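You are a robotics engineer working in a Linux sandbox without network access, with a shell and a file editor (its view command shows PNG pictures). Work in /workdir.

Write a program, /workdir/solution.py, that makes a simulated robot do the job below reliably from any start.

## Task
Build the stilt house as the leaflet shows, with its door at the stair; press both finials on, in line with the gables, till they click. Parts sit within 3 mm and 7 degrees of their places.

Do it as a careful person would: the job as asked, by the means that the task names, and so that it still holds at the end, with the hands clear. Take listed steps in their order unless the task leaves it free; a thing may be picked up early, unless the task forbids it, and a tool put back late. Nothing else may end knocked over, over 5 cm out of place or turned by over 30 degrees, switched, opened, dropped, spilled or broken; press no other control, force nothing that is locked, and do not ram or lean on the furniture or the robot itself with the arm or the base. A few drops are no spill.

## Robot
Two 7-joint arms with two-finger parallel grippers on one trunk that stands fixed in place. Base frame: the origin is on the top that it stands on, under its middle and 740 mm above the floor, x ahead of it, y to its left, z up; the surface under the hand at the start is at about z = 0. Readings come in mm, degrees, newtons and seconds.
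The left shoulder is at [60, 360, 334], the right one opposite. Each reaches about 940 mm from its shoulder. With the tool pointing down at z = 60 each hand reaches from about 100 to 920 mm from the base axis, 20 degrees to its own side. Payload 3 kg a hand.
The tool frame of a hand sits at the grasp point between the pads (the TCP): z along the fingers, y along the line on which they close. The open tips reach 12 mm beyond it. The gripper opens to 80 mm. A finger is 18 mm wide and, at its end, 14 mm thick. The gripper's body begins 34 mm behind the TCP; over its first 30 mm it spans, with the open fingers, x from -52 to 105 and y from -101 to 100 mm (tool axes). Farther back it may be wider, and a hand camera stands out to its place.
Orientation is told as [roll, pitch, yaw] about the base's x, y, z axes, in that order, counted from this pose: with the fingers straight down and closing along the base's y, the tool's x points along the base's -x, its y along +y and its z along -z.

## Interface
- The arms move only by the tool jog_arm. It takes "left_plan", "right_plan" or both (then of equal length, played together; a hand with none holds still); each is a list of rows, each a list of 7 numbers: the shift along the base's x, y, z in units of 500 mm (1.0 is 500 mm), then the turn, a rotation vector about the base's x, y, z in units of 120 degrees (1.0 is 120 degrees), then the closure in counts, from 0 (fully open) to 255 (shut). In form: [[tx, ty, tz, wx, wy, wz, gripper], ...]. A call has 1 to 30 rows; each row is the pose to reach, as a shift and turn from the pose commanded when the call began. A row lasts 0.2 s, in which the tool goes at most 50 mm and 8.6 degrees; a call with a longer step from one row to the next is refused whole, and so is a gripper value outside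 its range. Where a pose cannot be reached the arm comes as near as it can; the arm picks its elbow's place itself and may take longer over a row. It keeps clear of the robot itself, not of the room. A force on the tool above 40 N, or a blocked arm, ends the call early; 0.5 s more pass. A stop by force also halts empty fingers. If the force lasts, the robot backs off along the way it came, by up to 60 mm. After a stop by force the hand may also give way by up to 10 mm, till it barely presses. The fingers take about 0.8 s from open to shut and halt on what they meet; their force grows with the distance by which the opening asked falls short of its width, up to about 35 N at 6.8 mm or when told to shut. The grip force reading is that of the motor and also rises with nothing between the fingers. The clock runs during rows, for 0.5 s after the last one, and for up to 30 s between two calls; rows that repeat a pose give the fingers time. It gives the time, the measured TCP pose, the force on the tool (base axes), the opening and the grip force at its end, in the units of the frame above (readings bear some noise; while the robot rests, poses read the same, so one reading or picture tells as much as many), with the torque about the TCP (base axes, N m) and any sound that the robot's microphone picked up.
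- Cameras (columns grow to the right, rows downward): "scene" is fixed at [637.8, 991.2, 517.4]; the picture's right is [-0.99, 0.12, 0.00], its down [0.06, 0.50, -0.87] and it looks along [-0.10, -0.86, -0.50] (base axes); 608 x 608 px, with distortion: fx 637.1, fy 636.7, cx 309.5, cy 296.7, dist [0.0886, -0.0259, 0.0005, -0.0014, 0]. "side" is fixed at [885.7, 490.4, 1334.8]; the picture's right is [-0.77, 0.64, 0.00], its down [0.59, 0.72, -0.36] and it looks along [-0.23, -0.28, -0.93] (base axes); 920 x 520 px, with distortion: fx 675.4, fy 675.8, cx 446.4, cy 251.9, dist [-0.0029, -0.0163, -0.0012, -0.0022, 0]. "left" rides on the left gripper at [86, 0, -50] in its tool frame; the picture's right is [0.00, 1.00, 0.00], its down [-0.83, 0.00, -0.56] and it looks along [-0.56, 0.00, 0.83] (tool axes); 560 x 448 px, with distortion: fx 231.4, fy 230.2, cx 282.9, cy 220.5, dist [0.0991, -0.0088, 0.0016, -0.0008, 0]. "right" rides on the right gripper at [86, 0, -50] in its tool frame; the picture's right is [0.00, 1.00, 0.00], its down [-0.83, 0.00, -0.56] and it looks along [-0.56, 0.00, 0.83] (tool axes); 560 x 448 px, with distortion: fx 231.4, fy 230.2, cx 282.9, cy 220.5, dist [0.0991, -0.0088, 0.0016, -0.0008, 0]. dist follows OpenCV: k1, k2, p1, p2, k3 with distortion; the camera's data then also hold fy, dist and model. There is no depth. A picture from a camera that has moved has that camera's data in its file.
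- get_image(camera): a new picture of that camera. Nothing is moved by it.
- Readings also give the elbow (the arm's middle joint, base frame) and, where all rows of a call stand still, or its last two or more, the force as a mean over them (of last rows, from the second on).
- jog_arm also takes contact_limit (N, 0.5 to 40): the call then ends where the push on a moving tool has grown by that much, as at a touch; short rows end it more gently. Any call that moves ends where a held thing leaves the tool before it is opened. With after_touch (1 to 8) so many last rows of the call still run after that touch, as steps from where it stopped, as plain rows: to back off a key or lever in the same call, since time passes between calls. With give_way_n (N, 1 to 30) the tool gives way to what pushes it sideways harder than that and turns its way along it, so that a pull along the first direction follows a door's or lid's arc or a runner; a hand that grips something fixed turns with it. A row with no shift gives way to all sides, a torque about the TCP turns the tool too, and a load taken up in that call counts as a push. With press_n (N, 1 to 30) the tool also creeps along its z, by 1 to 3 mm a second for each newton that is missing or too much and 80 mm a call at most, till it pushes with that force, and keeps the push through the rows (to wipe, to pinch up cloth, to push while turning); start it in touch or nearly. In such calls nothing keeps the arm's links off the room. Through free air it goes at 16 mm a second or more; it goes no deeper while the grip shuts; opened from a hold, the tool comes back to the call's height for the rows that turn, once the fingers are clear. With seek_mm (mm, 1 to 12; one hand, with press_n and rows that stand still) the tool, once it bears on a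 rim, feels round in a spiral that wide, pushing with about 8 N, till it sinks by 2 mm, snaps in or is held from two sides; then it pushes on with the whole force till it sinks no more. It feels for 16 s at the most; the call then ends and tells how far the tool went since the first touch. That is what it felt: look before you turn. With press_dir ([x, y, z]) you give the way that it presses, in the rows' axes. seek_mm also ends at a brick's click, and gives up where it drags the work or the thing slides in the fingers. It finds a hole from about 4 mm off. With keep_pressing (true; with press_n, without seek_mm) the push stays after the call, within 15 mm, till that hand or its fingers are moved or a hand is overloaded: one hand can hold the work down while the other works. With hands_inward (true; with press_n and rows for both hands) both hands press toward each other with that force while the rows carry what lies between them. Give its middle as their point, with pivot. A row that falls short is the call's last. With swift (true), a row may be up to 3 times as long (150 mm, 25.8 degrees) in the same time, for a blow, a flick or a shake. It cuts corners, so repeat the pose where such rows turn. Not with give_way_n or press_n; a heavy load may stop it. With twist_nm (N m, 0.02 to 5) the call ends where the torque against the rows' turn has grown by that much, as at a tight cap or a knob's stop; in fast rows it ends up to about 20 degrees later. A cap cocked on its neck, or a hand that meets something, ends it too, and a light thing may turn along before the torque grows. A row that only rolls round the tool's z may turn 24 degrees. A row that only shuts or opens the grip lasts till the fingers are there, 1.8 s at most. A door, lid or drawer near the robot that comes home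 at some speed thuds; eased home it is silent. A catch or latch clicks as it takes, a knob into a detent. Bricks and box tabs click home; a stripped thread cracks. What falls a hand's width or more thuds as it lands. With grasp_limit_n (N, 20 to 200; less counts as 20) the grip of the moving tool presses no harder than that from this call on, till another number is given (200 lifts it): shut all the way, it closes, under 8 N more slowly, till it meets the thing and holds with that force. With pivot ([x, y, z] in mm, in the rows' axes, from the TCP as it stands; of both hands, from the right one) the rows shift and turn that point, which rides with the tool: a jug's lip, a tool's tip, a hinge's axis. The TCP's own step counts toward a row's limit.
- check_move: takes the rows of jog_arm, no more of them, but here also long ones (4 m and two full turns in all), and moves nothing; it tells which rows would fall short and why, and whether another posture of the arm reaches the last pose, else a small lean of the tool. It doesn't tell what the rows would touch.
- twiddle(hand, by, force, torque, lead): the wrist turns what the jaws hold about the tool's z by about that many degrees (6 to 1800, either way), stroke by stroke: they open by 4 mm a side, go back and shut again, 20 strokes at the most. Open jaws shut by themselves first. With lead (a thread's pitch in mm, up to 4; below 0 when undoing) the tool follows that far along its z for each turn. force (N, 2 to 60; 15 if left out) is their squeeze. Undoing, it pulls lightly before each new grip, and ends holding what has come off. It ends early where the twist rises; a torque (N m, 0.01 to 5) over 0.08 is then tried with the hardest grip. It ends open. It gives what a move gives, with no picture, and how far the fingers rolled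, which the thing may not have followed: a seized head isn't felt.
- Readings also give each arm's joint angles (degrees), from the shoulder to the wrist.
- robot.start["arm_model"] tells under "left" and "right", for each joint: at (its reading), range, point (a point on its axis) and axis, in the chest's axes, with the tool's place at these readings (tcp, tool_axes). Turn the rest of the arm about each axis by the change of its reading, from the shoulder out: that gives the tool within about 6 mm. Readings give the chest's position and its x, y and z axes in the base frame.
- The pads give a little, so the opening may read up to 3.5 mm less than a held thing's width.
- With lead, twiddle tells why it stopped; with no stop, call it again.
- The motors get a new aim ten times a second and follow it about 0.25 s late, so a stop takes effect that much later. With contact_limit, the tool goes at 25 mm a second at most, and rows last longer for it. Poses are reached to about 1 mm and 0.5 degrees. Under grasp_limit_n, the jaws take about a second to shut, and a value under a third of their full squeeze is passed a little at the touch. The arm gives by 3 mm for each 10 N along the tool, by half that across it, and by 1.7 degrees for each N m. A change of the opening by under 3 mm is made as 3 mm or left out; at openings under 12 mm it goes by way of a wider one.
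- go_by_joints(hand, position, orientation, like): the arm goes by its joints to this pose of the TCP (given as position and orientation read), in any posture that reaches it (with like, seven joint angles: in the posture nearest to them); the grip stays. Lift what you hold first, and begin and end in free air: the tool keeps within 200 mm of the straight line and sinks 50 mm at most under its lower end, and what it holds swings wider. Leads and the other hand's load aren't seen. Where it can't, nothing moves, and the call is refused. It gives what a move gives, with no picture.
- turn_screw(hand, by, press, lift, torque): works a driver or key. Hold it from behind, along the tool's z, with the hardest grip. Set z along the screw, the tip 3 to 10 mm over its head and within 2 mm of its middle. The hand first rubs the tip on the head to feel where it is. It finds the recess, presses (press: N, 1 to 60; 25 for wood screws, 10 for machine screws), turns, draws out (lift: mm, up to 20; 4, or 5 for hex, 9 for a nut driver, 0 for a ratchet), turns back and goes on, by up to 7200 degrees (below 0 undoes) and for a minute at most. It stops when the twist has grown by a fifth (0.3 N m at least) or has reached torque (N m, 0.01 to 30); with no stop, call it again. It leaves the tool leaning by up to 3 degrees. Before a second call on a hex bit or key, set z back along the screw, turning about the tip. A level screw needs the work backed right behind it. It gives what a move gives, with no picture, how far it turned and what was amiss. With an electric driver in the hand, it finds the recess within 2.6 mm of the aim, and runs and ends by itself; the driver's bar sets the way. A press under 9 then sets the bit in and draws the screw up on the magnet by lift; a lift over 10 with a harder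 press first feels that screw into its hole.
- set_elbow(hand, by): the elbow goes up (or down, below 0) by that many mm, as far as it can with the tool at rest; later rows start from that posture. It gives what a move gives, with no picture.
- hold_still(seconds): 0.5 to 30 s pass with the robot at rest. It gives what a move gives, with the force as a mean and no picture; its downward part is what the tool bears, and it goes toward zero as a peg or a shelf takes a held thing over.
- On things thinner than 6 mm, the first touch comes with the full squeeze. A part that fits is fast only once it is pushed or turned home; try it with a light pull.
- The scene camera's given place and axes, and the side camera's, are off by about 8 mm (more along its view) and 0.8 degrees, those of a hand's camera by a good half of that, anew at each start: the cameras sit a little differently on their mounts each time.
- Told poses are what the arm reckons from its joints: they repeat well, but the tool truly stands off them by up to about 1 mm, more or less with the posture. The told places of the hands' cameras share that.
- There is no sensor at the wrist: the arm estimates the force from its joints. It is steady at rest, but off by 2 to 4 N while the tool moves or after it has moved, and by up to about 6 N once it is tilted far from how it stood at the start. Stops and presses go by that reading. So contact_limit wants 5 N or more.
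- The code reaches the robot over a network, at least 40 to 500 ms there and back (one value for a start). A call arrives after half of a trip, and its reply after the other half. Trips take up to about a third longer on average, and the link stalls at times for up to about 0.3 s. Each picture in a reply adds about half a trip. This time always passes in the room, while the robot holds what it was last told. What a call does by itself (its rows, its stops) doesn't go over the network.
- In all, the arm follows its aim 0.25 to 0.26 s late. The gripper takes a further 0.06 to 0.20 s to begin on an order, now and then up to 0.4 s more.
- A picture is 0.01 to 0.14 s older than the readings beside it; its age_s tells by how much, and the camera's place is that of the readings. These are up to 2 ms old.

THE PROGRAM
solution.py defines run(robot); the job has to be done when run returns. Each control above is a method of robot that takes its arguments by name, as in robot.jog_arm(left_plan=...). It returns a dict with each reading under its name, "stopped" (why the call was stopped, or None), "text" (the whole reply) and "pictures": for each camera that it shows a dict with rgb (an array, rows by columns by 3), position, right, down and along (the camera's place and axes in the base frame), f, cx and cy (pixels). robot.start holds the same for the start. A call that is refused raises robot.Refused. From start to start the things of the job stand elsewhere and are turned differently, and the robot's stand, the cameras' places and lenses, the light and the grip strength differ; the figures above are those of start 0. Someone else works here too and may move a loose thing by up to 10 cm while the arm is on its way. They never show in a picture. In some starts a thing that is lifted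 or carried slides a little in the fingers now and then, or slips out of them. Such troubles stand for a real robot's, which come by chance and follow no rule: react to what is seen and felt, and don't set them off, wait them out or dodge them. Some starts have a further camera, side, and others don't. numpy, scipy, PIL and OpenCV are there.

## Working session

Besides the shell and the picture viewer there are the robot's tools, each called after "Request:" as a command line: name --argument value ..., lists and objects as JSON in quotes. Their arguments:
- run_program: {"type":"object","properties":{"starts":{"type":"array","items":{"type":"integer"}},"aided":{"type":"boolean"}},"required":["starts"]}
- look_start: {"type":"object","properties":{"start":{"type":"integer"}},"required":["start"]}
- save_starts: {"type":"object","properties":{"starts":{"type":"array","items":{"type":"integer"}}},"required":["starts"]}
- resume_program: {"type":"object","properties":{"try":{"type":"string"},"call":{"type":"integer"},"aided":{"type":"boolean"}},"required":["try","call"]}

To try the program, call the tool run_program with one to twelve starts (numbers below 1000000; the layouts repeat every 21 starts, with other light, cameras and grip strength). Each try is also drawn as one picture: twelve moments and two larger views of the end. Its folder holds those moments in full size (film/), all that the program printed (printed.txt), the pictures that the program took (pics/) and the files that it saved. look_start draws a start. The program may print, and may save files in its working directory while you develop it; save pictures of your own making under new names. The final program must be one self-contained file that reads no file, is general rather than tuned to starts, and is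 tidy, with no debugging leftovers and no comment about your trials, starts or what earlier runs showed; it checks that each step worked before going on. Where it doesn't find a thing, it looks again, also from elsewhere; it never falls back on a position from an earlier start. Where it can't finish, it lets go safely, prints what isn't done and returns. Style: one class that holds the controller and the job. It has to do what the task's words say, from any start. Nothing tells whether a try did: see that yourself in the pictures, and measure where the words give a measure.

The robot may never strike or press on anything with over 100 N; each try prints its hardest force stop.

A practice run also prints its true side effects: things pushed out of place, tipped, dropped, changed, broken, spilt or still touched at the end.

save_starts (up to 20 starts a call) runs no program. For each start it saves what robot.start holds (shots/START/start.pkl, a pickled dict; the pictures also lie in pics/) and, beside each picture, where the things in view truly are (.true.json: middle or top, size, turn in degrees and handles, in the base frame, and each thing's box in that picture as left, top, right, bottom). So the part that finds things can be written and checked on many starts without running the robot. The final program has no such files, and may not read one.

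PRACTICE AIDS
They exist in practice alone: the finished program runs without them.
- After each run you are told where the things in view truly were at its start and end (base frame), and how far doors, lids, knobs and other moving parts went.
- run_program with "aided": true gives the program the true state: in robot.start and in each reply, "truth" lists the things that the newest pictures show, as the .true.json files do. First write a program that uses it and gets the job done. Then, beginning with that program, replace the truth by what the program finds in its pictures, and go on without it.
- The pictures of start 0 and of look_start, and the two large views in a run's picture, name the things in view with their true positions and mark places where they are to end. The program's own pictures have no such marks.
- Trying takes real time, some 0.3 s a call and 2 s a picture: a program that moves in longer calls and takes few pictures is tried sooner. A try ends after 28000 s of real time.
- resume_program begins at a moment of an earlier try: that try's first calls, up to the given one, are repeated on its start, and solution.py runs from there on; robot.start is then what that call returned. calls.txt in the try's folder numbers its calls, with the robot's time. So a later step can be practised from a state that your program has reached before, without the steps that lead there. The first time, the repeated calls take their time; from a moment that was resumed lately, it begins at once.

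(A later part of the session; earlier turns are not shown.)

```bash
cd /workdir/dev; cat > /tmp/q.py <<'E'
import sys,re; sys.path.insert(0,'/workdir/dev')
from rp import *
for s,which in ((246,-1),(247,-1),(248,0),(251,-1),(249,None)):
    run,R,SN=records(f'057_start{s}'); L=open(run+'/log.txt').read().split('\n')
    D=[(l,int(re.search(r'\[(\d+)\]',L[i+1]).group(1))) for i,l in enumerate(L) if l.startswith('DROP')]
    print('###',s)
    if which is None:
        print('\n'.join(l[:140] for l in L if re.search('DROP|FOUND|GRIP.*(rough|jar)|MISS|Trying',l))[-2300:]); continue
    l,n=D[which]; print(l)
    for k in range(n-5,n+3):
        name,kw,rep=R[k]
        if name!='get_image': print(' ',k,name,{a:(len(b) if 'plan' in a else b) for a,b in kw.items() if a not in('position','orientation','like')},rep['left_position'],rep['left_orientation'],rep['left_gripper_width'],str(rep['stopped'])[:50],rep.get('heard'))
E
python /tmp/q.py; cd ..; awk '/DROP inj/{n++} n>=3' runs/057_start247/log.txt | grep -E "DROP|FOUND|GRIP|MISS|stopped| plan |^== |Trying" | cut -c1-130 | head -24
```

```text
### 246
DROP injected at [486.3  16.4  56.8] out 5
  579 jog_arm {'left_plan': 20} [446.8, 267.2, 240.1] [0.7, 53.4, -75.4] 15.6 None None
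  580 jog_arm {'left_plan': 20} [484.1, 12.7, 240.0] [2.2, 64.1, -111.9] 15.6 None None
  581 jog_arm {'left_plan': 8} [484.9, 13.7, 175.7] [0.6, 64.1, -113.8] 15.6 None None
  582 jog_arm {'left_plan': 12, 'contact_limit': 12} [484.2, 12.4, 64.5] [1.4, 64.1, -112.5] 15.6 None None
  583 jog_arm {'left_plan': 1} [484.2, 12.1, 64.8] [1.4, 64.1, -112.5] 31.6 None None
  584 jog_arm {'left_plan': 10} [484.3, 11.7, 174.5] [1.3, 64.0, -112.6] 31.6 None thud
  585 go_by_joints {'hand': 'left'} [484.5, 11.8, 174.3] [1.7, 64.0, -112.5] 31.6 None None
  586 jog_arm {'left_plan': 18} [448.8, 16.6, 222.9] [-0.3, 8.9, -0.2] 31.6 None None
### 247
DROP injected at [601.8 154.8  77.1] out 14
  503 jog_arm {'left_plan': 8} [600.6, 170.8, 240.2] [-0.2, 38.5, 2.7] 15.3 None None
  504 go_by_joints {'hand': 'left'} [600.2, 170.7, 239.8] [-0.4, 38.7, 2.5] 15.3 None None
  505 jog_arm {'left_plan': 20} [600.9, 159.7, 176.5] [-0.1, 62.1, 99.9] 15.3 None None
  506 jog_arm {'left_plan': 10, 'contact_limit': 12} [600.4, 159.8, 85.7] [-0.1, 62.1, 100.0] 15.3 None None
  507 jog_arm {'left_plan': 1} [600.5, 159.7, 85.9] [-0.3, 62.5, 99.8] 32.3 None None
  508 jog_arm {'left_plan': 10} [600.2, 159.7, 175.6] [-0.2, 62.5, 99.9] 32.3 None None
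  509 go_by_joints {'hand': 'right'} [600.3, 159.6, 176.0] [-0.3, 62.5, 99.8] 32.3 None None
  510 jog_arm {'right_plan': 16} [600.3, 159.6, 176.0] [-0.3, 62.5, 99.8] 32.3 None None
### 248
DROP injected at [552.5 131.2  52.9] out 8
  260 jog_arm {'left_plan': 20} [567.1, 378.6, 152.9] [-1.5, 4.8, 33.5] 27.4 None None
  261 jog_arm {'left_plan': 20} [549.7, 140.3, 180.3] [-5.2, 44.7, 96.9] 27.4 None None
  262 jog_arm {'left_plan': 1} [550.0, 139.4, 180.0] [-5.4, 45.1, 97.2] 27.4 None None
  263 jog_arm {'left_plan': 12, 'contact_limit': 12} [550.8, 139.3, 60.1] [-5.2, 45.0, 97.0] 27.4 None None
  264 jog_arm {'left_plan': 1} [550.8, 139.3, 60.2] [-5.2, 44.9, 97.0] 45.3 None None
  265 jog_arm {'left_plan': 11} [550.2, 139.4, 180.3] [-5.2, 44.9, 97.0] 45.3 None None
  266 go_by_joints {'hand': 'right'} [550.4, 139.2, 180.2] [-5.2, 44.9, 97.0] 45.3 None None
  267 jog_arm {'right_plan': 15} [550.4, 139.4, 180.1] [-5.2, 44.9, 97.0] 45.3 None None
### 251
DROP injected at [583.6  13.   76.9] out 4
  596 jog_arm {'left_plan': 7} [656.4, 421.0, 48.3] [0.2, 40.0, -29.2] 15.5 None None
  597 jog_arm {'left_plan': 20} [658.3, 165.1, 113.4] [-5.8, 39.7, -44.1] 15.5 None None
  598 jog_arm {'left_plan': 14} [599.9, 0.3, 155.2] [-8.9, 40.0, -53.9] 15.5 None None
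  599 jog_arm {'left_plan': 8, 'contact_limit': 12} [585.9, 12.8, 86.4] [-8.9, 39.8, -54.3] 15.5 None None
  600 jog_arm {'left_plan': 1} [585.9, 12.9, 86.2] [-8.8, 39.8, -54.3] 32.5 None None
  601 jog_arm {'left_plan': 9} [600.0, 0.6, 155.6] [-9.0, 39.3, -54.4] 32.5 None None
  602 jog_arm {'left_plan': 2} [599.9, 0.5, 170.8] [-9.0, 39.3, -54.4] 32.5 None None
  603 go_by_joints {'hand': 'right'} [599.8, 0.5, 170.8] [-9.0, 39.4, -54.4] 32.5 None None
### 249
Trying again: the stilt has slid too far in the fingers.
 [83] MISS stilt by lose m0.67 at [528.  117.2 162.1] held
Trying again: the stilt has left the fingers.
  FOUND stilt [  0.3 132.4   6. ] out 50
  GRIP jar plain g8 w29.0 True 27.3
DROP injected at [479.2 153.9  77.4] out 19
 [322] MISS jar by lose m0.64 at [479.2 153.9  37.1] 
Trying again: the jar was dropped for a test.
  FOUND jar [  4.3 432.6  12.2] out 351
  GRIP jar rough g40 w38.7 True 36.1
 [366] MISS jar by lose m0.52 at [480.  390.   14.3] 
Trying again: the jar may have been laid down askew.
  FOUND jar [ -3.1 329.6  12.5] out 248
  GRIP jar plain g8 w29.0 True 27.0
DROP injected at [404.2  15.5  69.6] out 20
 [431] MISS stair by lose m0.70 at [404.2  15.5  47.7] 
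Trying again: the stair was dropped for a test.
  FOUND stair [-79.  -44.9  46.3] out 9
  GRIP stair rough g43 w22.4 True 20.8
 [462] MISS stair by lose m0.88 at [480.  390.   28.6] 
Trying again: the stair may have been laid down askew.
  FOUND stair [ 10.7 326.7  28.4] out 245
DROP injected at [426.3 149.5  78.1] out 5
 [555] MISS finial by lose m0.82 at [426.3 149.5  78.1] 
Trying again: the finial was dropped for a test.
  FOUND finial [-103.6  122.3    9.1] out 40
DROP injected at [564.2  20.   58.3] out 14
 [599] MISS finial by lose m0.77 at [564.2  20.   58.3] 
Trying again: the finial was dropped for a test.
  FOUND finial [ 61.1 -75.7  31.9] out 40
  GRIP finial rough g46 w36.5 True 10.9
 [629] MISS finial by lose m0.35 at [540.  390.   14.1] 
Trying again: the finial may have been laid down askew.
  FOUND finial [ 84.5 318.9  10.4] out 237
 [685] MISS finial by lose m0.68 at [377.4 181.5   8.3] 
Trying again: the finial cannot be gripped.
  FOUND finial [-104.6  122.6    8.7] out 41
 [694] MISS finial by lose m0.76 at [377.4 181.5   8.6] 
Trying again: the finial cannot be gripped.
  FOUND finial [-104.3  122.2    8.6] out 40
 [704] MISS finial by lose m0.75 at [377.3 181.4   8.7] 
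Trying again: the finial cannot be gripped.
  FOUND finial [-104.2  122.1    8.1] out 40
 [714] MISS finial by lose m0.73 at [377.3 181.4   8.4] 
Trying again: the finial cannot be gripped.
  FOUND finial [-104.   122.2    8.3] out 40
 [724] MISS finial by lose m0.74 at [377.4 181.5   8.6] 
DROP injected at [607.1 153.6  68.4] out 19
 [482] MISS finial by lose m0.84 at [607.1 153.6  68.4] 
Trying again: the finial was dropped for a test.
  FOUND finial [-85.1 -56.   26. ] out 20
== finial 12 @call 492 t=1055
 plan left c131 w16 lean 38/50 open 24/32
  GRIP finial plain g13 w16.0 True 15.3
DROP injected at [601.8 154.8  77.1] out 14
 [508] MISS finial by lose m0.77 at [601.8 154.8  34.8] 
Trying again: the finial was dropped for a test.
  FOUND finial [-78.5  20.9  26.5] out 7
== finial 12 @call 521 t=1133
 [521] MISS finial by lose m0.20 at [604.7  94.   26.3] 
Trying again: the finial cannot be gripped.
  FOUND finial [-79.4  19.8  28.3] out 8
 [529] MISS roof by check_things m0.19 at [526.8  79.7 151.1] 
  FOUND roof [ 3.5 41.1 57.7] out -41
== roof 11 @call 540 t=1197
 [540] MISS roof by lose m0.79 at [526.6  60.9  57.6] 
Trying again: the roof cannot be gripped.
```

```bash
cd /workdir/dev; cat > t37.py <<'E'
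"""least modelled gap between a hand and the house along recorded jogs"""
import sys,re; sys.path.insert(0,'/workdir/dev')
from rp import *
def scan(name,lo,hi,limit=6):
    run,R,SN=records(name); cps=sorted(int(re.search(r'cp_(\d+)',f).group(1)) for f in glob.glob(run+'/cp_*.pkl')); c=max(x for x in cps if x<=lo)
    b=from_cp(f'{run}/cp_{c}.pkl'); H=[t for t in b.things if t.seat]; bias={h:a.bias for h,a in b.arms.items()}
    for a in b.arms.values(): a.load=None
    for n in range(c,hi+1):
        name,kw,rep=R[n]
        if name=='get_image': continue
        if n>=lo and name=='jog_arm':
            h=[k for k in kw if 'plan' in k][0][:-5]; a=b.arms[h]; op=max(a.opening,rep[h+'_gripper_width']); P=[a.tool]+[b.moved(a.tool,np.array(r[:3])*500,np.array(r[3:6])*120) for r in kw[h+'_plan']]
            Q=[p for x in zip(P,P[1:]) for p in b.line(*x,3)]
            g=[(min((b.box_gap(b.hand_boxes(op)[k:k+1],p,[t],limit),k,t.kind) for k in range(10) for t in H),p[:3,3]) for p in Q if b.box_gap(b.hand_boxes(op),p,H,limit)<limit]
            if g: m=min(g,key=lambda x:x[0][0]); print(' ',n,h,'gap %.1f box %d %s'%m[0],'at',m[1].round())
        elif n>=lo and name=='go_by_joints':
            a=b.arms[kw['hand']]; print(' ',n,'swing',kw['hand'],a.joints.round().tolist(),'->',np.round(rep[kw['hand']+'_joint angles']).tolist(),'gap %.0f'%b.hand_gap(a.tool,a.opening,H,60))
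        b.note_readings(rep)
if __name__=='__main__':
    for x in sys.argv[1:]:
        name,lo,hi=x.split(':'); print(name); scan(name,int(lo),int(hi))
E
python t37.py 057_start246:578:592 057_start247:500:528 057_start248:259:279 057_start251:596:612 057_start249:600:626
```

```text
057_start246
  578 swing left [3.0, -32.0, -5.0, 163.0, -20.0, 85.0, -20.0] -> [33.0, -38.0, -36.0, 162.0, -31.0, 93.0, -6.0] gap 38
  582 left gap 0.4 box 0 roof at [484.  13. 104.]
  584 left gap 3.9 box 0 roof at [484.  12. 103.]
  585 swing left [68.0, 34.0, -14.0, 104.0, -44.0, 86.0, -38.0] -> [51.0, 33.0, 6.0, 104.0, -52.0, 92.0, -33.0] gap 37
057_start247
  500 left gap 0.0 box 1 roof at [601. 171. 116.]
  502 left gap 0.1 box 1 roof at [601. 171. 108.]
  504 swing left [15.0, 33.0, 0.0, 83.0, 11.0, 100.0, 16.0] -> [-4.0, 36.0, 25.0, 83.0, 0.0, 100.0, 24.0] gap 60
  506 left gap 0.0 box 0 roof at [601. 160. 115.]
  508 left gap 0.0 box 0 roof at [601. 160. 101.]
  509 swing right [43.0, -3.0, 7.0, 135.0, -68.0, 29.0, 97.0] -> [-30.0, -17.0, 77.0, 138.0, -46.0, 16.0, 83.0] gap 60
  511 swing left [-17.0, 21.0, 26.0, 127.0, 82.0, 50.0, 39.0] -> [5.0, 19.0, 3.0, 127.0, 87.0, 57.0, 39.0] gap 39
  516 swing left [13.0, 12.0, 6.0, 119.0, -11.0, 54.0, -53.0] -> [30.0, 12.0, -11.0, 119.0, -7.0, 53.0, -56.0] gap 60
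  519 swing left [20.0, 14.0, -0.0, 119.0, -9.0, 40.0, -134.0] -> [6.0, 15.0, 14.0, 118.0, -14.0, 41.0, -130.0] gap 60
  522 swing left [-10.0, -20.0, -0.0, 142.0, -0.0, 58.0, -11.0] -> [5.0, -21.0, -15.0, 142.0, -6.0, 59.0, -6.0] gap 60
057_start248
  263 left gap 3.6 box 1 floor at [549. 140.  68.]
  266 swing right [47.0, 1.0, -1.0, 145.0, -46.0, 10.0, 60.0] -> [20.0, 1.0, 26.0, 145.0, -48.0, 10.0, 61.0] gap 60
  268 swing left [-6.0, 10.0, 25.0, 136.0, 79.0, 33.0, 48.0] -> [17.0, 9.0, 1.0, 136.0, 82.0, 37.0, 47.0] gap 49
057_start251
  599 left gap 4.2 box 0 roof at [591.   8. 110.]
  603 swing right [6.0, -22.0, 29.0, 158.0, -56.0, -6.0, 66.0] -> [10.0, -23.0, 39.0, 164.0, 3.0, -8.0, 18.0] gap 60
  611 swing left [27.0, 21.0, 6.0, 107.0, -13.0, 47.0, -119.0] -> [13.0, 22.0, 21.0, 107.0, -20.0, 48.0, -115.0] gap 60
057_start249
  605 swing left [28.0, 16.0, 5.0, 113.0, -9.0, 57.0, -41.0] -> [42.0, 16.0, -10.0, 113.0, -4.0, 56.0, -44.0] gap 30
  608 swing left [32.0, 18.0, 1.0, 112.0, -11.0, 44.0, -120.0] -> [14.0, 20.0, 20.0, 112.0, -20.0, 46.0, -114.0] gap 41
  612 swing left [-10.0, -20.0, -0.0, 142.0, -0.0, 58.0, -11.0] -> [7.0, -21.0, -17.0, 142.0, -7.0, 58.0, -5.0] gap 60
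  621 swing left [39.0, 37.0, -3.0, 75.0, 0.0, 94.0, -186.0] -> [8.0, 45.0, 44.0, 74.0, -25.0, 98.0, -172.0] gap 60
```

```bash
cd /workdir; ls; ls src dev | head -100; wc -l src/*; diff -rq src /tmp/src_056
```

```text
dev
pics
runs
shots
solution.py
src
start0
v
dev:
base.py
build.sh
calls.py
corpus.sh
dbg.py
disc.py
drags.py
e.py
e_fall.py
ed.py
eye005L.pkl
eye006.pkl
eyes.pkl
fake.py
fake2.py
fake3.py
ff.sh
geo.py
harness.py
lb.py
loadset.py
logs.py
meas.py
mos.py
off.py
pics.py
rp.py
sb.py
sn.py
some.sh
survey_dev.py
t1.py
t10.py
t11.py
t12.py
t13.py
t14.py
t15.py
t16.py
t17.py
t18.py
t19.py
t2.py
t20.py
t21.py
t22.py
t23.py
t24.py
t25.py
t26.py
t27.py
t28.py
t29.py
t3.py
t30.py
t31.py
t32.py
t33.py
t34.py
t35.py
t36.py
t37.py
t4.py
t5.py
t6.py
t7.py
t8.py
t9.py
top.py
tries.py
x_drop.py
x_hand.py

src:
p0_head.py
p1_geometry.py
p2_shapes.py
p3_arm.py
p4_motion.py
p5_views.py
p6_search.py
p7_room.py
p8_plan.py
p90_stock.py
p91_handle.py
p92_job.py
    81 src/p0_head.py
    74 src/p1_geometry.py
   252 src/p2_shapes.py
   125 src/p3_arm.py
    78 src/p4_motion.py
   247 src/p5_views.py
   230 src/p6_search.py
   236 src/p7_room.py
   476 src/p8_plan.py
   236 src/p90_stock.py
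   363 src/p91_handle.py
   252 src/p92_job.py
  2650 total
```

```bash
cd /workdir; cat src/p8*
```

```text
    # ------------------------------------------------------------------ choosing grips

    def bite(self, shape, tool, width):
        """How far a part reaches onto the pads from their rims, on the worse of its sides."""
        x, y, z = self.carry(inv(tool), shape.cloud.T).T
        depths = np.minimum(9 - abs(x), 12 - z)
        return min(depths[side * y > width / 2 - 1].max(initial=0) for side in (-1, 1))

    def grasps(self, shape):
        """The ways to hold a part: the tool's pose on it, the width and a cost for each.

        A small part may also be taken with the corners of the pads, by a hand that lies far over.
        """
        if shape.grasps is None:
            shape.grasps = []
            part = Record(kind="part", shape=shape, pose=np.eye(4))
            first, _, usual, _ = shape.pinches[0]
            for point, axis, width, backs, *surcharge in shape.pinches:
                pinch = self.pose(point)
                across = np.cross(axis, (1, 0, 0)) if axis[2] else (0, 0, -1)
                pinch[:3, :3] = np.transpose([np.cross(axis, across), axis, across])
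                holds = [(angle, (0, 0, -back))
                         for angle in range(0, 360, shape.grasp_step) for back in backs]
                if shape.radius < 27:
                    holds += [(angle + 90 * k, (9 - inset, 0, inset - 12))
                              for angle in (40, 45, 50) for k in range(4) for inset in (2.5, 0.7)]
                for (angle, offset), flip in itertools.product(holds, (0, 180)):
                    tool = pinch @ self.pose(turn=(0, angle, 0)) @ self.spun(flip) @ self.pose(offset)
                    bite = self.bite(shape, tool, width)
                    if bite > 2.4 and all(self.box_gap(self.hand_boxes(width + slack), tool, [part], 3) > gap
                                          for slack, gap in ((6, 1.8), (1, 0.3))):
                        cost = (3 * offset[0] - offset[2] + 0.3 * norm(np.subtract(point, first))
                                + 2 * abs(width - usual) + 15 * max(0, 4.5 - bite) + sum(surcharge))
                        shape.grasps.append(Record(tool=tool, width=width, rough=False, cost=cost))
        return shape.grasps

    def rough_grasps(self, thing):
        """Grips on a small part as it lies, drawn by lot from all sides. The pads may turn it as they shut.

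        A grip is the better, the farther within their rims and the more nearly opposite they meet it.
        """
        if thing.shape.radius >= self.SMALL:
            return []
        points, boxes, grasps = self.points(thing), self.hand_boxes(10), []
        draws = self.random.uniform((-25, -40, 0, -6.5, 0, 2), (25, 75, 360, 6.5, 0, 9.5), (24000, 6))
        draws[::2, 0] = 0
        turns = Rotation.from_euler("xyz", draws[:, :3], degrees=True).as_rotvec(degrees=True)
        tools = (self.pose(self.random.choice(points, len(draws)), turns) @ self.TOOL_DOWN
                 @ self.pose(-draws[:, 3:]))
        lacks = np.maximum(max(1.2, self.lowest(thing) + 1.2) - self.least(boxes[:2], tools, 2),
                           2.5 - self.least(boxes[2:], tools, 2))
        tools[:, 2, 3] += lacks.clip(0)
        for tool in tools[lacks < 8]:
            seen = self.carry(inv(tool), points)
            seen = seen[(abs(seen[:, 0]) < 10) & (seen[:, 2] < 13)]
            if len(seen):
                low, high = seen[:, 1].min(), seen[:, 1].max()
                touches = [seen[abs(seen[:, 1] - side) < 0.8, ::2] for side in (low, high)]
                bite = min(np.minimum(9 - abs(each[:, 0]), 12 - each[:, 1]).max() for each in touches)
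                skew = cdist(*touches).min() / (high - low + 2)
                if bite > 1.5 and skew < 0.6:
                    grasps.append(Record(tool=inv(thing.pose) @ tool @ self.pose((0, (low + high) / 2, 0)),
                                         width=high - low, rough=True,
                                         cost=40 + 40 * max(0, 5 - bite) + 200 * skew))
        return grasps

    def over(self, tool, height):
        """A tool on its way up from a grip; if it closes aslant or lies low, it first backs out."""
        low = any(tool[2, 3] < level and self.lean(tool, (0, 0, -1)) > lean
                  for level, lean in ((22.5, 37), (46, 54)))
        back = min(height, 70 if low else 30 if abs(tool[2, 1]) > 0.1 else 0)
        return self.raised(tool @ self.pose((0, 0, -back)), height - back)

    def room_at(self, thing, pose, grasp, slacks, held):
        """A cost for how tight and how blind it is to come down on a part at a pose, and the best opening.

        A part that is held already is taken as it sits, even if it touches the hand.
        """
        tool, things, least = pose @ grasp.tool, self.standing(thing), 0.5 if held else 2
        part, best = self.changed(thing, pose=pose), (np.inf, None)
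        for slack in slacks:
            opening, gap = min(grasp.width + 2 * slack, self.FULL_OPENING), np.inf
            for height in (0, 12, 30, 60):
                passing, own = self.over(tool, height), [] if held and not height else [part]
                gap = min(gap, self.hand_gap(passing, opening, things, most=10))
                if gap < least or self.box_gap(self.hand_boxes(opening), passing, own, most=2) < 0.9 * least:
                    break
            else:
                best = min(best, (max(0, 9 - gap) ** 2 + 1.5 * (slacks[-1] - slack), opening))
            if gap < least:
                break
        cost, opening = best if best[1] and (held or self.comes_free(thing, pose, grasp)) else (np.inf, None)
        if opening:
            camera = self.carry(self.raised(tool, 12), self.CAMERA_PLACE)
            points = self.carry(self.raised(pose, 12), thing.shape.skin[:40, :3])
            cost += 300 * max(0, np.mean(self.free_share(camera, points, things) < 1) - 0.15)
        return cost, opening

    def has_headroom(self, thing, pose):
        """Whether a part at a pose is free to go straight up; holes and slots may hold it."""
        points = self.carry(pose, thing.shape.cloud.T[::4])
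        middle = self.carry(pose, thing.shape.middle)
        points[:, :2] += 2.5 * self.unit(middle[:2] - points[:, :2])
        return all(self.free_share(middle + (0, 0, 1e4), points + (0, 0, 3 if self.is_loose(other) else 15),
                                   [other]).min() > 1 for other in self.standing(thing))

    def may_come_free(self, thing, pose):
        """Whether a part has headroom at a pose, or is a small stray one that may be drawn out sideways."""
        return (thing.astray and thing.shape.radius < self.SMALL) or self.has_headroom(thing, pose)

    def comes_free(self, thing, pose, grasp):
        """Whether a part at a pose can follow a grip on its way up."""
        way = [self.over(pose @ grasp.tool, height) @ inv(grasp.tool) for height in (12, 30, 50, 70)]
        return not thing.astray or self.has_headroom(thing, pose) or (
            self.has_headroom(thing, way[-1])
            and not any(self.overlap(thing, each, self.standing(thing)) for each in way))

    def is_loose(self, thing):
        return not thing.seat and thing.kind not in ("board", *self.FIXTURES)

    def has_porch(self, stance, things):
        """Whether an arm can leave a stance by some porch, and come back to it."""
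        gap = functools.partial(self.gap_to_things, things=things)
        ways = (self.leg(stance, corners, gap) for corners in self.porches(stance, self.PORCH_HEIGHTS))
        return any(way and self.keeps_to(way[-1], way[::-1]) for way in ways)

    def access(self, arm, thing, pose, grasp, opening):
        """An arm's stances at a part with this pose and clear above it, or None if it has none."""
        tool, things = pose @ grasp.tool, self.standing(thing)
        stance = self.stance(arm, tool, opening=opening, load=thing, grasp=inv(grasp.tool))
        if not stance:
            return None
        for rise in range(30, 200, 10):
            top = self.over(tool, rise)
            if min(self.hand_gap(top, opening, things + [self.changed(thing, pose=pose)]),
                   self.load_gap(thing.shape, top @ stance.grasp, things)) >= self.TRAVEL_GAP:
                break
        way, least = self.follow(stance, self.line(tool, top)), self.TRAVEL_GAP - 2 * bool(arm.load)
        if (way and min(self.link_gap(each, things) for each in [stance] + way) >= least
                and self.has_porch(way[-1], things)):
            return Record(low=stance, top=way[-1], rise=rise)
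        return None

    def awkwardness(self, arm, tools, most_lean):
        """Costs for poses that grow with lean and turn, across the robot's middle, and with each vain try."""
        leans = self.lean(tools, (0, 0, -1))
        costs = (leans ** 1.5 / 8 + 0.02 * abs(self.twist(self.TOOL_DOWN, tools))
                 + 0.15 * np.maximum(0, -tools[..., 1, 3] * np.sign(arm.points[0, 1])))
        for vain in arm.vain:
            near = norm(tools[..., :2, 3] - vain[:2, 3], axis=-1) < 60
            costs += 30 * near * (norm((tools - vain)[..., :3, :3], axis=(-2, -1)) < 0.5)
        return np.where((leans < most_lean) & (self.least(self.hand_boxes(10), tools, 2) > -1), costs, np.inf)

    def holder(self, thing):
        return next((arm for arm in self.arms.values() if arm.load is thing), None)

    @staticmethod
    def once(known, key, method, *arguments):
        """What a method gives; it is worked out only the first time, and kept in known."""
        if key not in known:
            known[key] = method(*arguments)
        return known[key]

    def options(self, thing, goals, arms, grasps, known, picking=False, dearest=np.inf):
        """Arms, grips and goals that leave room to set a part down, and if picking, to pick it up.

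        They come by rising cost. Room is checked, and adds to the cost, only as they come up.
        """
        tools, queue = np.array([grasp.tool for grasp in grasps]), []
        for side, arm in enumerate(arms):
            costs = self.awkwardness(arm, np.array(goals)[:, None] @ tools, 95)
            costs += [grasp.cost for grasp in grasps]
            costs += self.awkwardness(arm, thing.pose @ tools, 65 + 10 * thing.astray) if picking else 0
            queue += [(costs[index, k], side, index, k, None) for index, k in np.argwhere(costs < dearest)]
        heapq.heapify(queue)
        while queue and queue[0][0] < dearest:
            cost, side, index, k, ends = heapq.heappop(queue)
            arm, grasp = arms[side], grasps[k]
            if ends:
                yield Record(arm=arm, grasp=grasp, index=index, cost=cost, ends=ends)
                continue
            ends = []
            for pose, slacks in [(thing.pose, (2.5, 4, 7, 10))] * picking + [(goals[index], (3, 5, 8))]:
                if cost < dearest:
                    key = slacks, grasp.width, (pose @ grasp.tool + 0.013).round(1).tobytes()
                    tightness, opening = self.once(known, key, self.room_at, thing, pose, grasp, slacks,
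                                                   bool(arm.load))
                    cost += tightness
                    ends.append((key, pose, opening))
            if cost < dearest:
                heapq.heappush(queue, (cost, side, index, k, ends))

    def in_reach(self, thing, option, known):
        """Whether the arm gets to both ends of an option; its stances there are then added to it."""
        found = []
        for key, pose, opening in option.ends:
            found.append(self.once(known, (key, option.arm.name), self.access, option.arm, thing,
                                   pose, option.grasp, opening))
            if not found[-1]:
                return False
        option.pick, option.place = found[0], found[-1]
        return True

    def present_grasp(self, arm):
        return Record(tool=inv(arm.grasp), width=arm.width, cost=0)

    def plan_move(self, thing, goals, grasps=None, dearest=np.inf, known=None):
        """The cheapest way for one hand to bring a part to one of the goals, or None."""
        holder, known = self.holder(thing), {} if known is None else known
        if holder:
            options = self.options(thing, goals, [holder], [self.present_grasp(holder)], known)
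        elif self.may_come_free(thing, thing.pose) and self.may_come_free(thing, goals[0]):
            options = self.options(thing, goals, list(self.arms.values()),
                                   grasps or self.grasps(thing.shape), known, True, dearest)
        else:
            return None
        return next((option for option in options if self.in_reach(thing, option, known)), None)

    # ------------------------------------------------------------------ laying a part aside

    def from_edge(self, spots):
        """How far spots lie within the part of the table that the things first stood on."""
        return np.minimum(spots - self.table[0], self.table[1] - spots).min(axis=-1)

    def free_spots(self, thing):
        """A few spots on the table with room for a part: the handiest on the left, then on the right."""
        spots = np.mgrid[330:720:30, -300:600:30].reshape(2, -1).T.astype(float)
        spots = spots[self.from_edge(spots) > norm(thing.shape.half[:2]) + 20]
        others = np.vstack([self.points(each, 5)[:, :2] for each in self.standing(thing)])
        room = cdist(spots, others).min(axis=1) - norm(thing.shape.half[:2])
        from_house = norm(spots - self.board.pose[:2, 3], axis=1) - thing.shape.radius
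        costs = (0.2 * abs(spots[:, 0] - 540) + 0.05 * abs(spots[:, 1] - 350)
                 - np.minimum(room, 80) - 0.7 * np.minimum(from_house, 290))
        best = []
        for count, usable in ((3, room > 10), (5, (room > 10) & (spots[:, 1] < 0))):
            for spot in spots[usable][np.argsort(costs[usable])]:
                if len(best) < count and all(norm(spot - other) > 70 for other in best):
                    best.append(spot)
        return best

    def lying_poses(self, thing, spot, rest):
        """A part on the table at a spot, with the same side up as in a rest and turned every way."""
        parts = [self.changed(thing, pose=self.spun(yaw) @ rest) for yaw in range(0, 360, 30)]
        return [self.moved(part.pose, (*(spot - self.middle(part)[:2]), -self.lowest(part)))
                for part in parts]

    @contextlib.contextmanager
    def supposing(self, things, pose):
        """Takes parts to lie at another pose for a while."""
        poses, loads = [thing.pose for thing in things], [arm.load for arm in self.arms.values()]
        for thing in things:
            thing.pose = pose
            if holder := self.holder(thing):
                holder.load = None
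        yield
        for thing, start in zip(things, poses):
            thing.pose = start
        for arm, load in zip(self.arms.values(), loads):
            arm.load = load

    def plan_aside(self, thing, rest, suits=lambda: True, height=0, grasps=None):
        """A move that lays a part in a rest at a free spot where it suits; or None."""
        known = {}
        for spot in self.free_spots(thing):
            poses = [self.raised(pose, height) for pose in self.lying_poses(thing, spot, rest)]
            while poses and (plan := self.plan_move(thing, poses, grasps, known=known)):
                plan.pose = poses.pop(plan.index)
                with self.supposing([thing], plan.pose):
                    if suits():
                        return plan
        return None

    # ------------------------------------------------------------------ drawing a fallen part out

    def hookings(self, thing):
        """Arms and tool poses with room to set a corner of shut fingers into a window; the handiest first."""
        things, found = self.standing(thing), []
        turns = np.array([self.spun(yaw) @ self.pose(turn=(roll, lean, 0)) @ self.TOOL_DOWN
                          for yaw in range(0, 360, 15) for lean in (-56, -38, -20, 20, 38, 56)
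                          for roll in (-28, -13, 13, 28)])
        corners = np.einsum("nij,nj->ni", turns[:, :3, :3], -np.sign(turns[:, 2, :3]) * (9, 14, 12))
        for x in thing.shape.hooks:
            tools = turns.copy()
            tools[:, :3, 3] = self.carry(thing.pose, np.array([x, 0, 28])) + (0, 0, 2.5) - corners
            found += [(cost + 0.5 * abs(x), arm, tool) for arm in self.arms.values()
                      for cost, tool in zip(self.awkwardness(arm, tools, 65), tools) if cost < np.inf]
        return [(arm, tool) for _, arm, tool in sorted(found, key=lambda each: each[0])
                if abs(tool[:3, 2] @ thing.pose[:3, 1]) > 0.45
                and all(self.hand_gap(self.over(tool, height), 0, things, 6) > 3
                        for height in (0, 12, 30, 60))]

    def overlap(self, thing, pose, others):
        """How many points of a part at a pose lie within other things; a touch at its sides is none."""
        points = self.carry(pose, thing.shape.cloud.T[::2])
        points[:, :2] += 2.5 * self.unit(self.carry(pose, thing.shape.middle)[:2] - points[:, :2])
        return sum(self.within(each, points).sum() for each in others)

    def ledges(self, things):
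        """The low, flat things that a fallen part may lie on."""
        return [each for each in things if each.kind in ("board", *self.RACKS)]

    def levels(self, points, things):
        """The heights of the tops of things, or else of the table, over the places of some points."""
        shares = self.free_share(points.mean(axis=0) + (0, 0, 1e4), points * (1, 1, 0), things)
        return np.maximum(0, 1e4 * (1 - shares))

    def laid_flat(self, thing):
        """The pose of a part on the table right below it, on the side that it has most nearly down."""
        axes = np.vstack([thing.pose[:3, :3].T, -thing.pose[:3, :3].T])
        turn = Rotation.align_vectors((0, 0, 1), axes[axes[:, 2].argmax()])[0].as_rotvec(degrees=True)
        return self.lying_poses(thing, self.middle(thing)[:2], self.pose(turn=turn) @ thing.pose)[0]

    def free_slides(self, thing, below):
        """Shifts by which a part may slide: on and off what is below it, but not onto another ledge."""
        things, place = self.without(self.standing(thing), below), self.middle(thing)[:2]
        checks = [(self.raised(thing.pose, 4), things),
                  (self.raised(self.laid_flat(thing), 4), self.ledges(things))]
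        allowed = [self.overlap(thing, *check) for check in checks]
        margin = min(30, self.from_edge(place) - 1)
        for heading in range(0, 360, 15):
            for length in range(5, 211, 5):
                shift = length * self.spun(heading)[:3, 0]
                overlaps = [self.overlap(thing, self.moved(pose, shift), others) for pose, others in checks]
                if np.greater(overlaps, allowed).any() or self.from_edge(place + shift[:2]) < margin:
                    break
                if length % 30 == 0:
                    yield shift

    def slides(self, thing):
        """Shifts that bring a part to where it can be gripped, or else more into the open; the best first."""
        things, flat, found = self.standing(thing), self.laid_flat(thing), []
        sunk = self.raised(thing.pose, -3)
        below = [each for each in self.ledges(things) if self.overlap(thing, sunk, [each]) > 3]
        tall = np.vstack([self.points(each, 5) for each in things])
        tall = tall[tall[:, 2] > 40, :2]
        for shift in self.free_slides(thing, below):
            part = self.changed(thing, pose=self.moved(flat, shift))
            level = self.levels(self.points(part, 4), below).max()
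            tipping = level - self.levels(self.middle(part)[None], below)[0]
            part.pose = self.raised(part.pose, level)
            with self.supposing([thing], part.pose):
                plan = self.plan_move(thing, [part.pose])
            room, new_room = cdist([self.middle(each)[:2] for each in (thing, part)], tall).min(axis=1)
            if plan or new_room > room + 8:
                cost = plan.cost + 3 * level + 6 * tipping if plan else 1000 - 2 * new_room
                found.append((cost + 0.4 * norm(shift), self.middle(part) - self.middle(thing)))
        return [shift for _, shift in sorted(found, key=lambda each: each[0])]

    def plan_drag(self, thing):
        """A way to draw a fallen wall or gable by a window to a better place; or None."""
        hookings, things, known = self.hookings(thing), self.standing(thing), {}
        for shift in self.slides(thing) if hookings else []:
            for k, (arm, tool) in enumerate(hookings):
                poses = self.line(tool, self.moved(tool, shift * (1, 1, 0)), 10) + [self.moved(tool, shift)]
                if all(self.hand_gap(pose, 0, things, 6) > 3 for pose in poses[::-1]):
                    grasp = Record(tool=inv(thing.pose) @ tool, width=0)
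                    start = self.once(known, k, self.access, arm, thing, thing.pose, grasp, 0)
                    end = start and self.access(arm, thing, self.moved(thing.pose, shift), grasp, 0)
                    if end and self.keeps_to(start.low, [end.low]):
                        return Record(arm=arm, grasp=grasp, pick=start, place=end, cost=0)
        return None

    # ------------------------------------------------------------------ from hand to hand

    def hands_fit(self, first, second, least=5):
        """Whether two hands can hold a part in these grips, and each come and go along its fingers."""
        boxes = [self.hand_boxes(min(grasp.width + self.PASSING_SLACK, self.FULL_OPENING))
                 for grasp in (first, second)]
        edges = [(each[:, :1] + self.CUBE_EDGES * (each[:, 1:] - each[:, :1])).reshape(-1, 3)
                 for each in boxes]
        for backs in ((0, 0), (25, 0), (0, 25), (60, 0), (0, 60)):
            tools = [grasp.tool @ self.pose((0, 0, -back)) for grasp, back in zip((first, second), backs)]
            for k in (0, 1):
                points = self.carry(inv(tools[k]) @ tools[1 - k], edges[1 - k])
                if self.box_distances(np.float32(boxes[k]), np.float32(points.T)).min() < least:
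                    return False
        return True

    def meeting_poses(self, thing, options):
        """Poses of a part in the air, with each of two hands on its own side of it; the handiest first."""
        sides = [np.sign(option.arm.points[0, 1]) for option in options]
        across = sum(side * option.grasp.tool[:3, 2] for side, option in zip(sides, options))
        level = self.pose(turn=Rotation.align_vectors((0, -1, 0), across)[0].as_rotvec(degrees=True))
        poses = [self.pose(place, (0, 0, yaw)) @ self.pose(turn=(0, roll, 0))
                 for place in ((560, -100, 250), (560, 100, 280), (600, 0, 330))
                 for yaw in (0, -25, 25) for roll in range(0, 360, 30)]
        poses = np.array(poses) @ level @ self.pose(-thing.shape.middle)
        costs = sum(self.awkwardness(option.arm, poses @ option.grasp.tool, 110) for option in options)
        costs += self.random.uniform(0, 30, len(poses))
        return [poses[k] for k in np.argsort(costs)[:40] if costs[k] < np.inf]

    def meeting(self, thing, options, pose):
        """For each of two arms its stance with the part at a pose, and backed away from it; or None."""
        things, stances = self.standing(thing), []
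        for option in options:
            tool = pose @ option.grasp.tool
            near = self.stance(option.arm, tool, load=thing, grasp=inv(option.grasp.tool),
                               opening=min(option.grasp.width + self.PASSING_SLACK, self.FULL_OPENING))
            away = self.line(tool, tool @ self.pose((0, 0, -80 - thing.shape.radius)))
            way = near and self.follow(self.changed(near, load=None), away)
            if not way or min(self.gap_to_things(each, things) for each in [near] + way) < 20:
                return None
            stances.append(Record(near=near, away=way[-1]))
        for one, other in (stances, stances[::-1]):
            if (self.gap_between(one.near, other.away) < self.TRAVEL_GAP
                    or not self.has_porch(one.near, things) or not self.has_porch(one.away, things)):
                return None
        return stances

    def distinct(self, options, count):
        """The first so many options with another arm or another grip each."""
        best = {}
        for option in itertools.takewhile(lambda _: len(best) < count, options):
            best.setdefault((option.arm.name, id(option.grasp)), option)
        return list(best.values())

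    def plan_pass(self, thing, goals):
        """A way to bring a part to one of the goals by passing it from hand to hand, or None."""
        holder, grasps, known = self.holder(thing), self.grasps(thing.shape), {}
        arms = list(self.arms.values())
        if holder:
            firsts = [Record(arm=holder, grasp=self.present_grasp(holder), cost=0)]
        else:
            free = self.may_come_free(thing, thing.pose)
            firsts = self.distinct(self.options(thing, [thing.pose], arms, grasps, known), 200 * free)
        seconds = self.distinct(self.options(thing, goals, self.without(arms, [holder]), grasps, known),
                                400 * bool(firsts))
        pairs = [(first, second) for first in firsts for second in seconds if first.arm is not second.arm]
        pairs.sort(key=lambda pair: pair[0].cost + pair[1].cost
                   + 80 * pair[0].grasp.tool[:3, 2] @ pair[1].grasp.tool[:3, 2])
        usable = ((first, second) for first, second in pairs[:6000]
                  if self.hands_fit(first.grasp, second.grasp) and self.in_reach(thing, second, known)
                  and (holder or self.in_reach(thing, first, known)))
        for pair in itertools.islice(usable, 25):
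            for pose in self.meeting_poses(thing, pair):
                if stances := self.meeting(thing, pair, pose):
                    return Record(first=pair[0], second=pair[1], giving=stances[0], taking=stances[1])
        return None

    # ------------------------------------------------------------------ the watching hand

    def watch_worth(self, watcher, worker, thing):
        """How much a watching camera adds to what the working hand's own camera sees of a part."""
        view = self.imagined_view(watcher, worker)
        weights = self.visible_edges(view, thing, [thing] + self.standing())[3]
        rays = self.unit(np.array([self.camera(view)[:3, 3], self.carry(worker.tool, self.CAMERA_PLACE)])
                         - self.middle(thing))
        return weights.sum() * norm(np.cross(*rays)) / norm(self.camera(view)[:3, 3] - self.middle(thing))

    def post_watcher(self, thing, access, height, *others):
        """Takes the other hand to where it sees a part that is held that high over a low stance.

        It keeps clear of the working arm's stances in that access, and of some others.
        """
        worker = self.changed(access.low, tool=self.raised(access.low.tool, height))
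        thing = self.changed(thing, pose=worker.tool @ worker.grasp)
        stances = [access.low, access.top, *others]
        watcher, posts = self.other(worker), []
        side = np.sign(watcher.points[0, 1])
        tools = [self.view_pose(self.middle(thing), distance, -side * heading, dip)
                 for heading in range(-10, 191, 20) for distance in (250, 300, 370, 450)
                 for dip in (12, 28, 42)]
        for stance in [watcher] + [self.stance(watcher, tool) for tool in tools]:
            if (stance and abs(stance.joints[4]) < 110
                    and min(self.gap_between(stance, each) for each in stances) > 30
                    and self.hand_gap(stance.tool, stance.opening, self.standing()) > 20
                    and self.link_gap(stance, self.standing()) > 20):
                tried = any(norm((stance.tool - vain)[:, 3]) < 130 for vain in watcher.vain[-2:])
                favour = 0.2 if tried else 1.5 if stance is watcher else 1
                posts.append((favour * self.watch_worth(stance, worker, thing), stance))
        for _, stance in sorted(posts, key=lambda post: -post[0])[:8]:
            if self.try_travel(watcher, stance):
                return
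        self.park(watcher, *stances)
```

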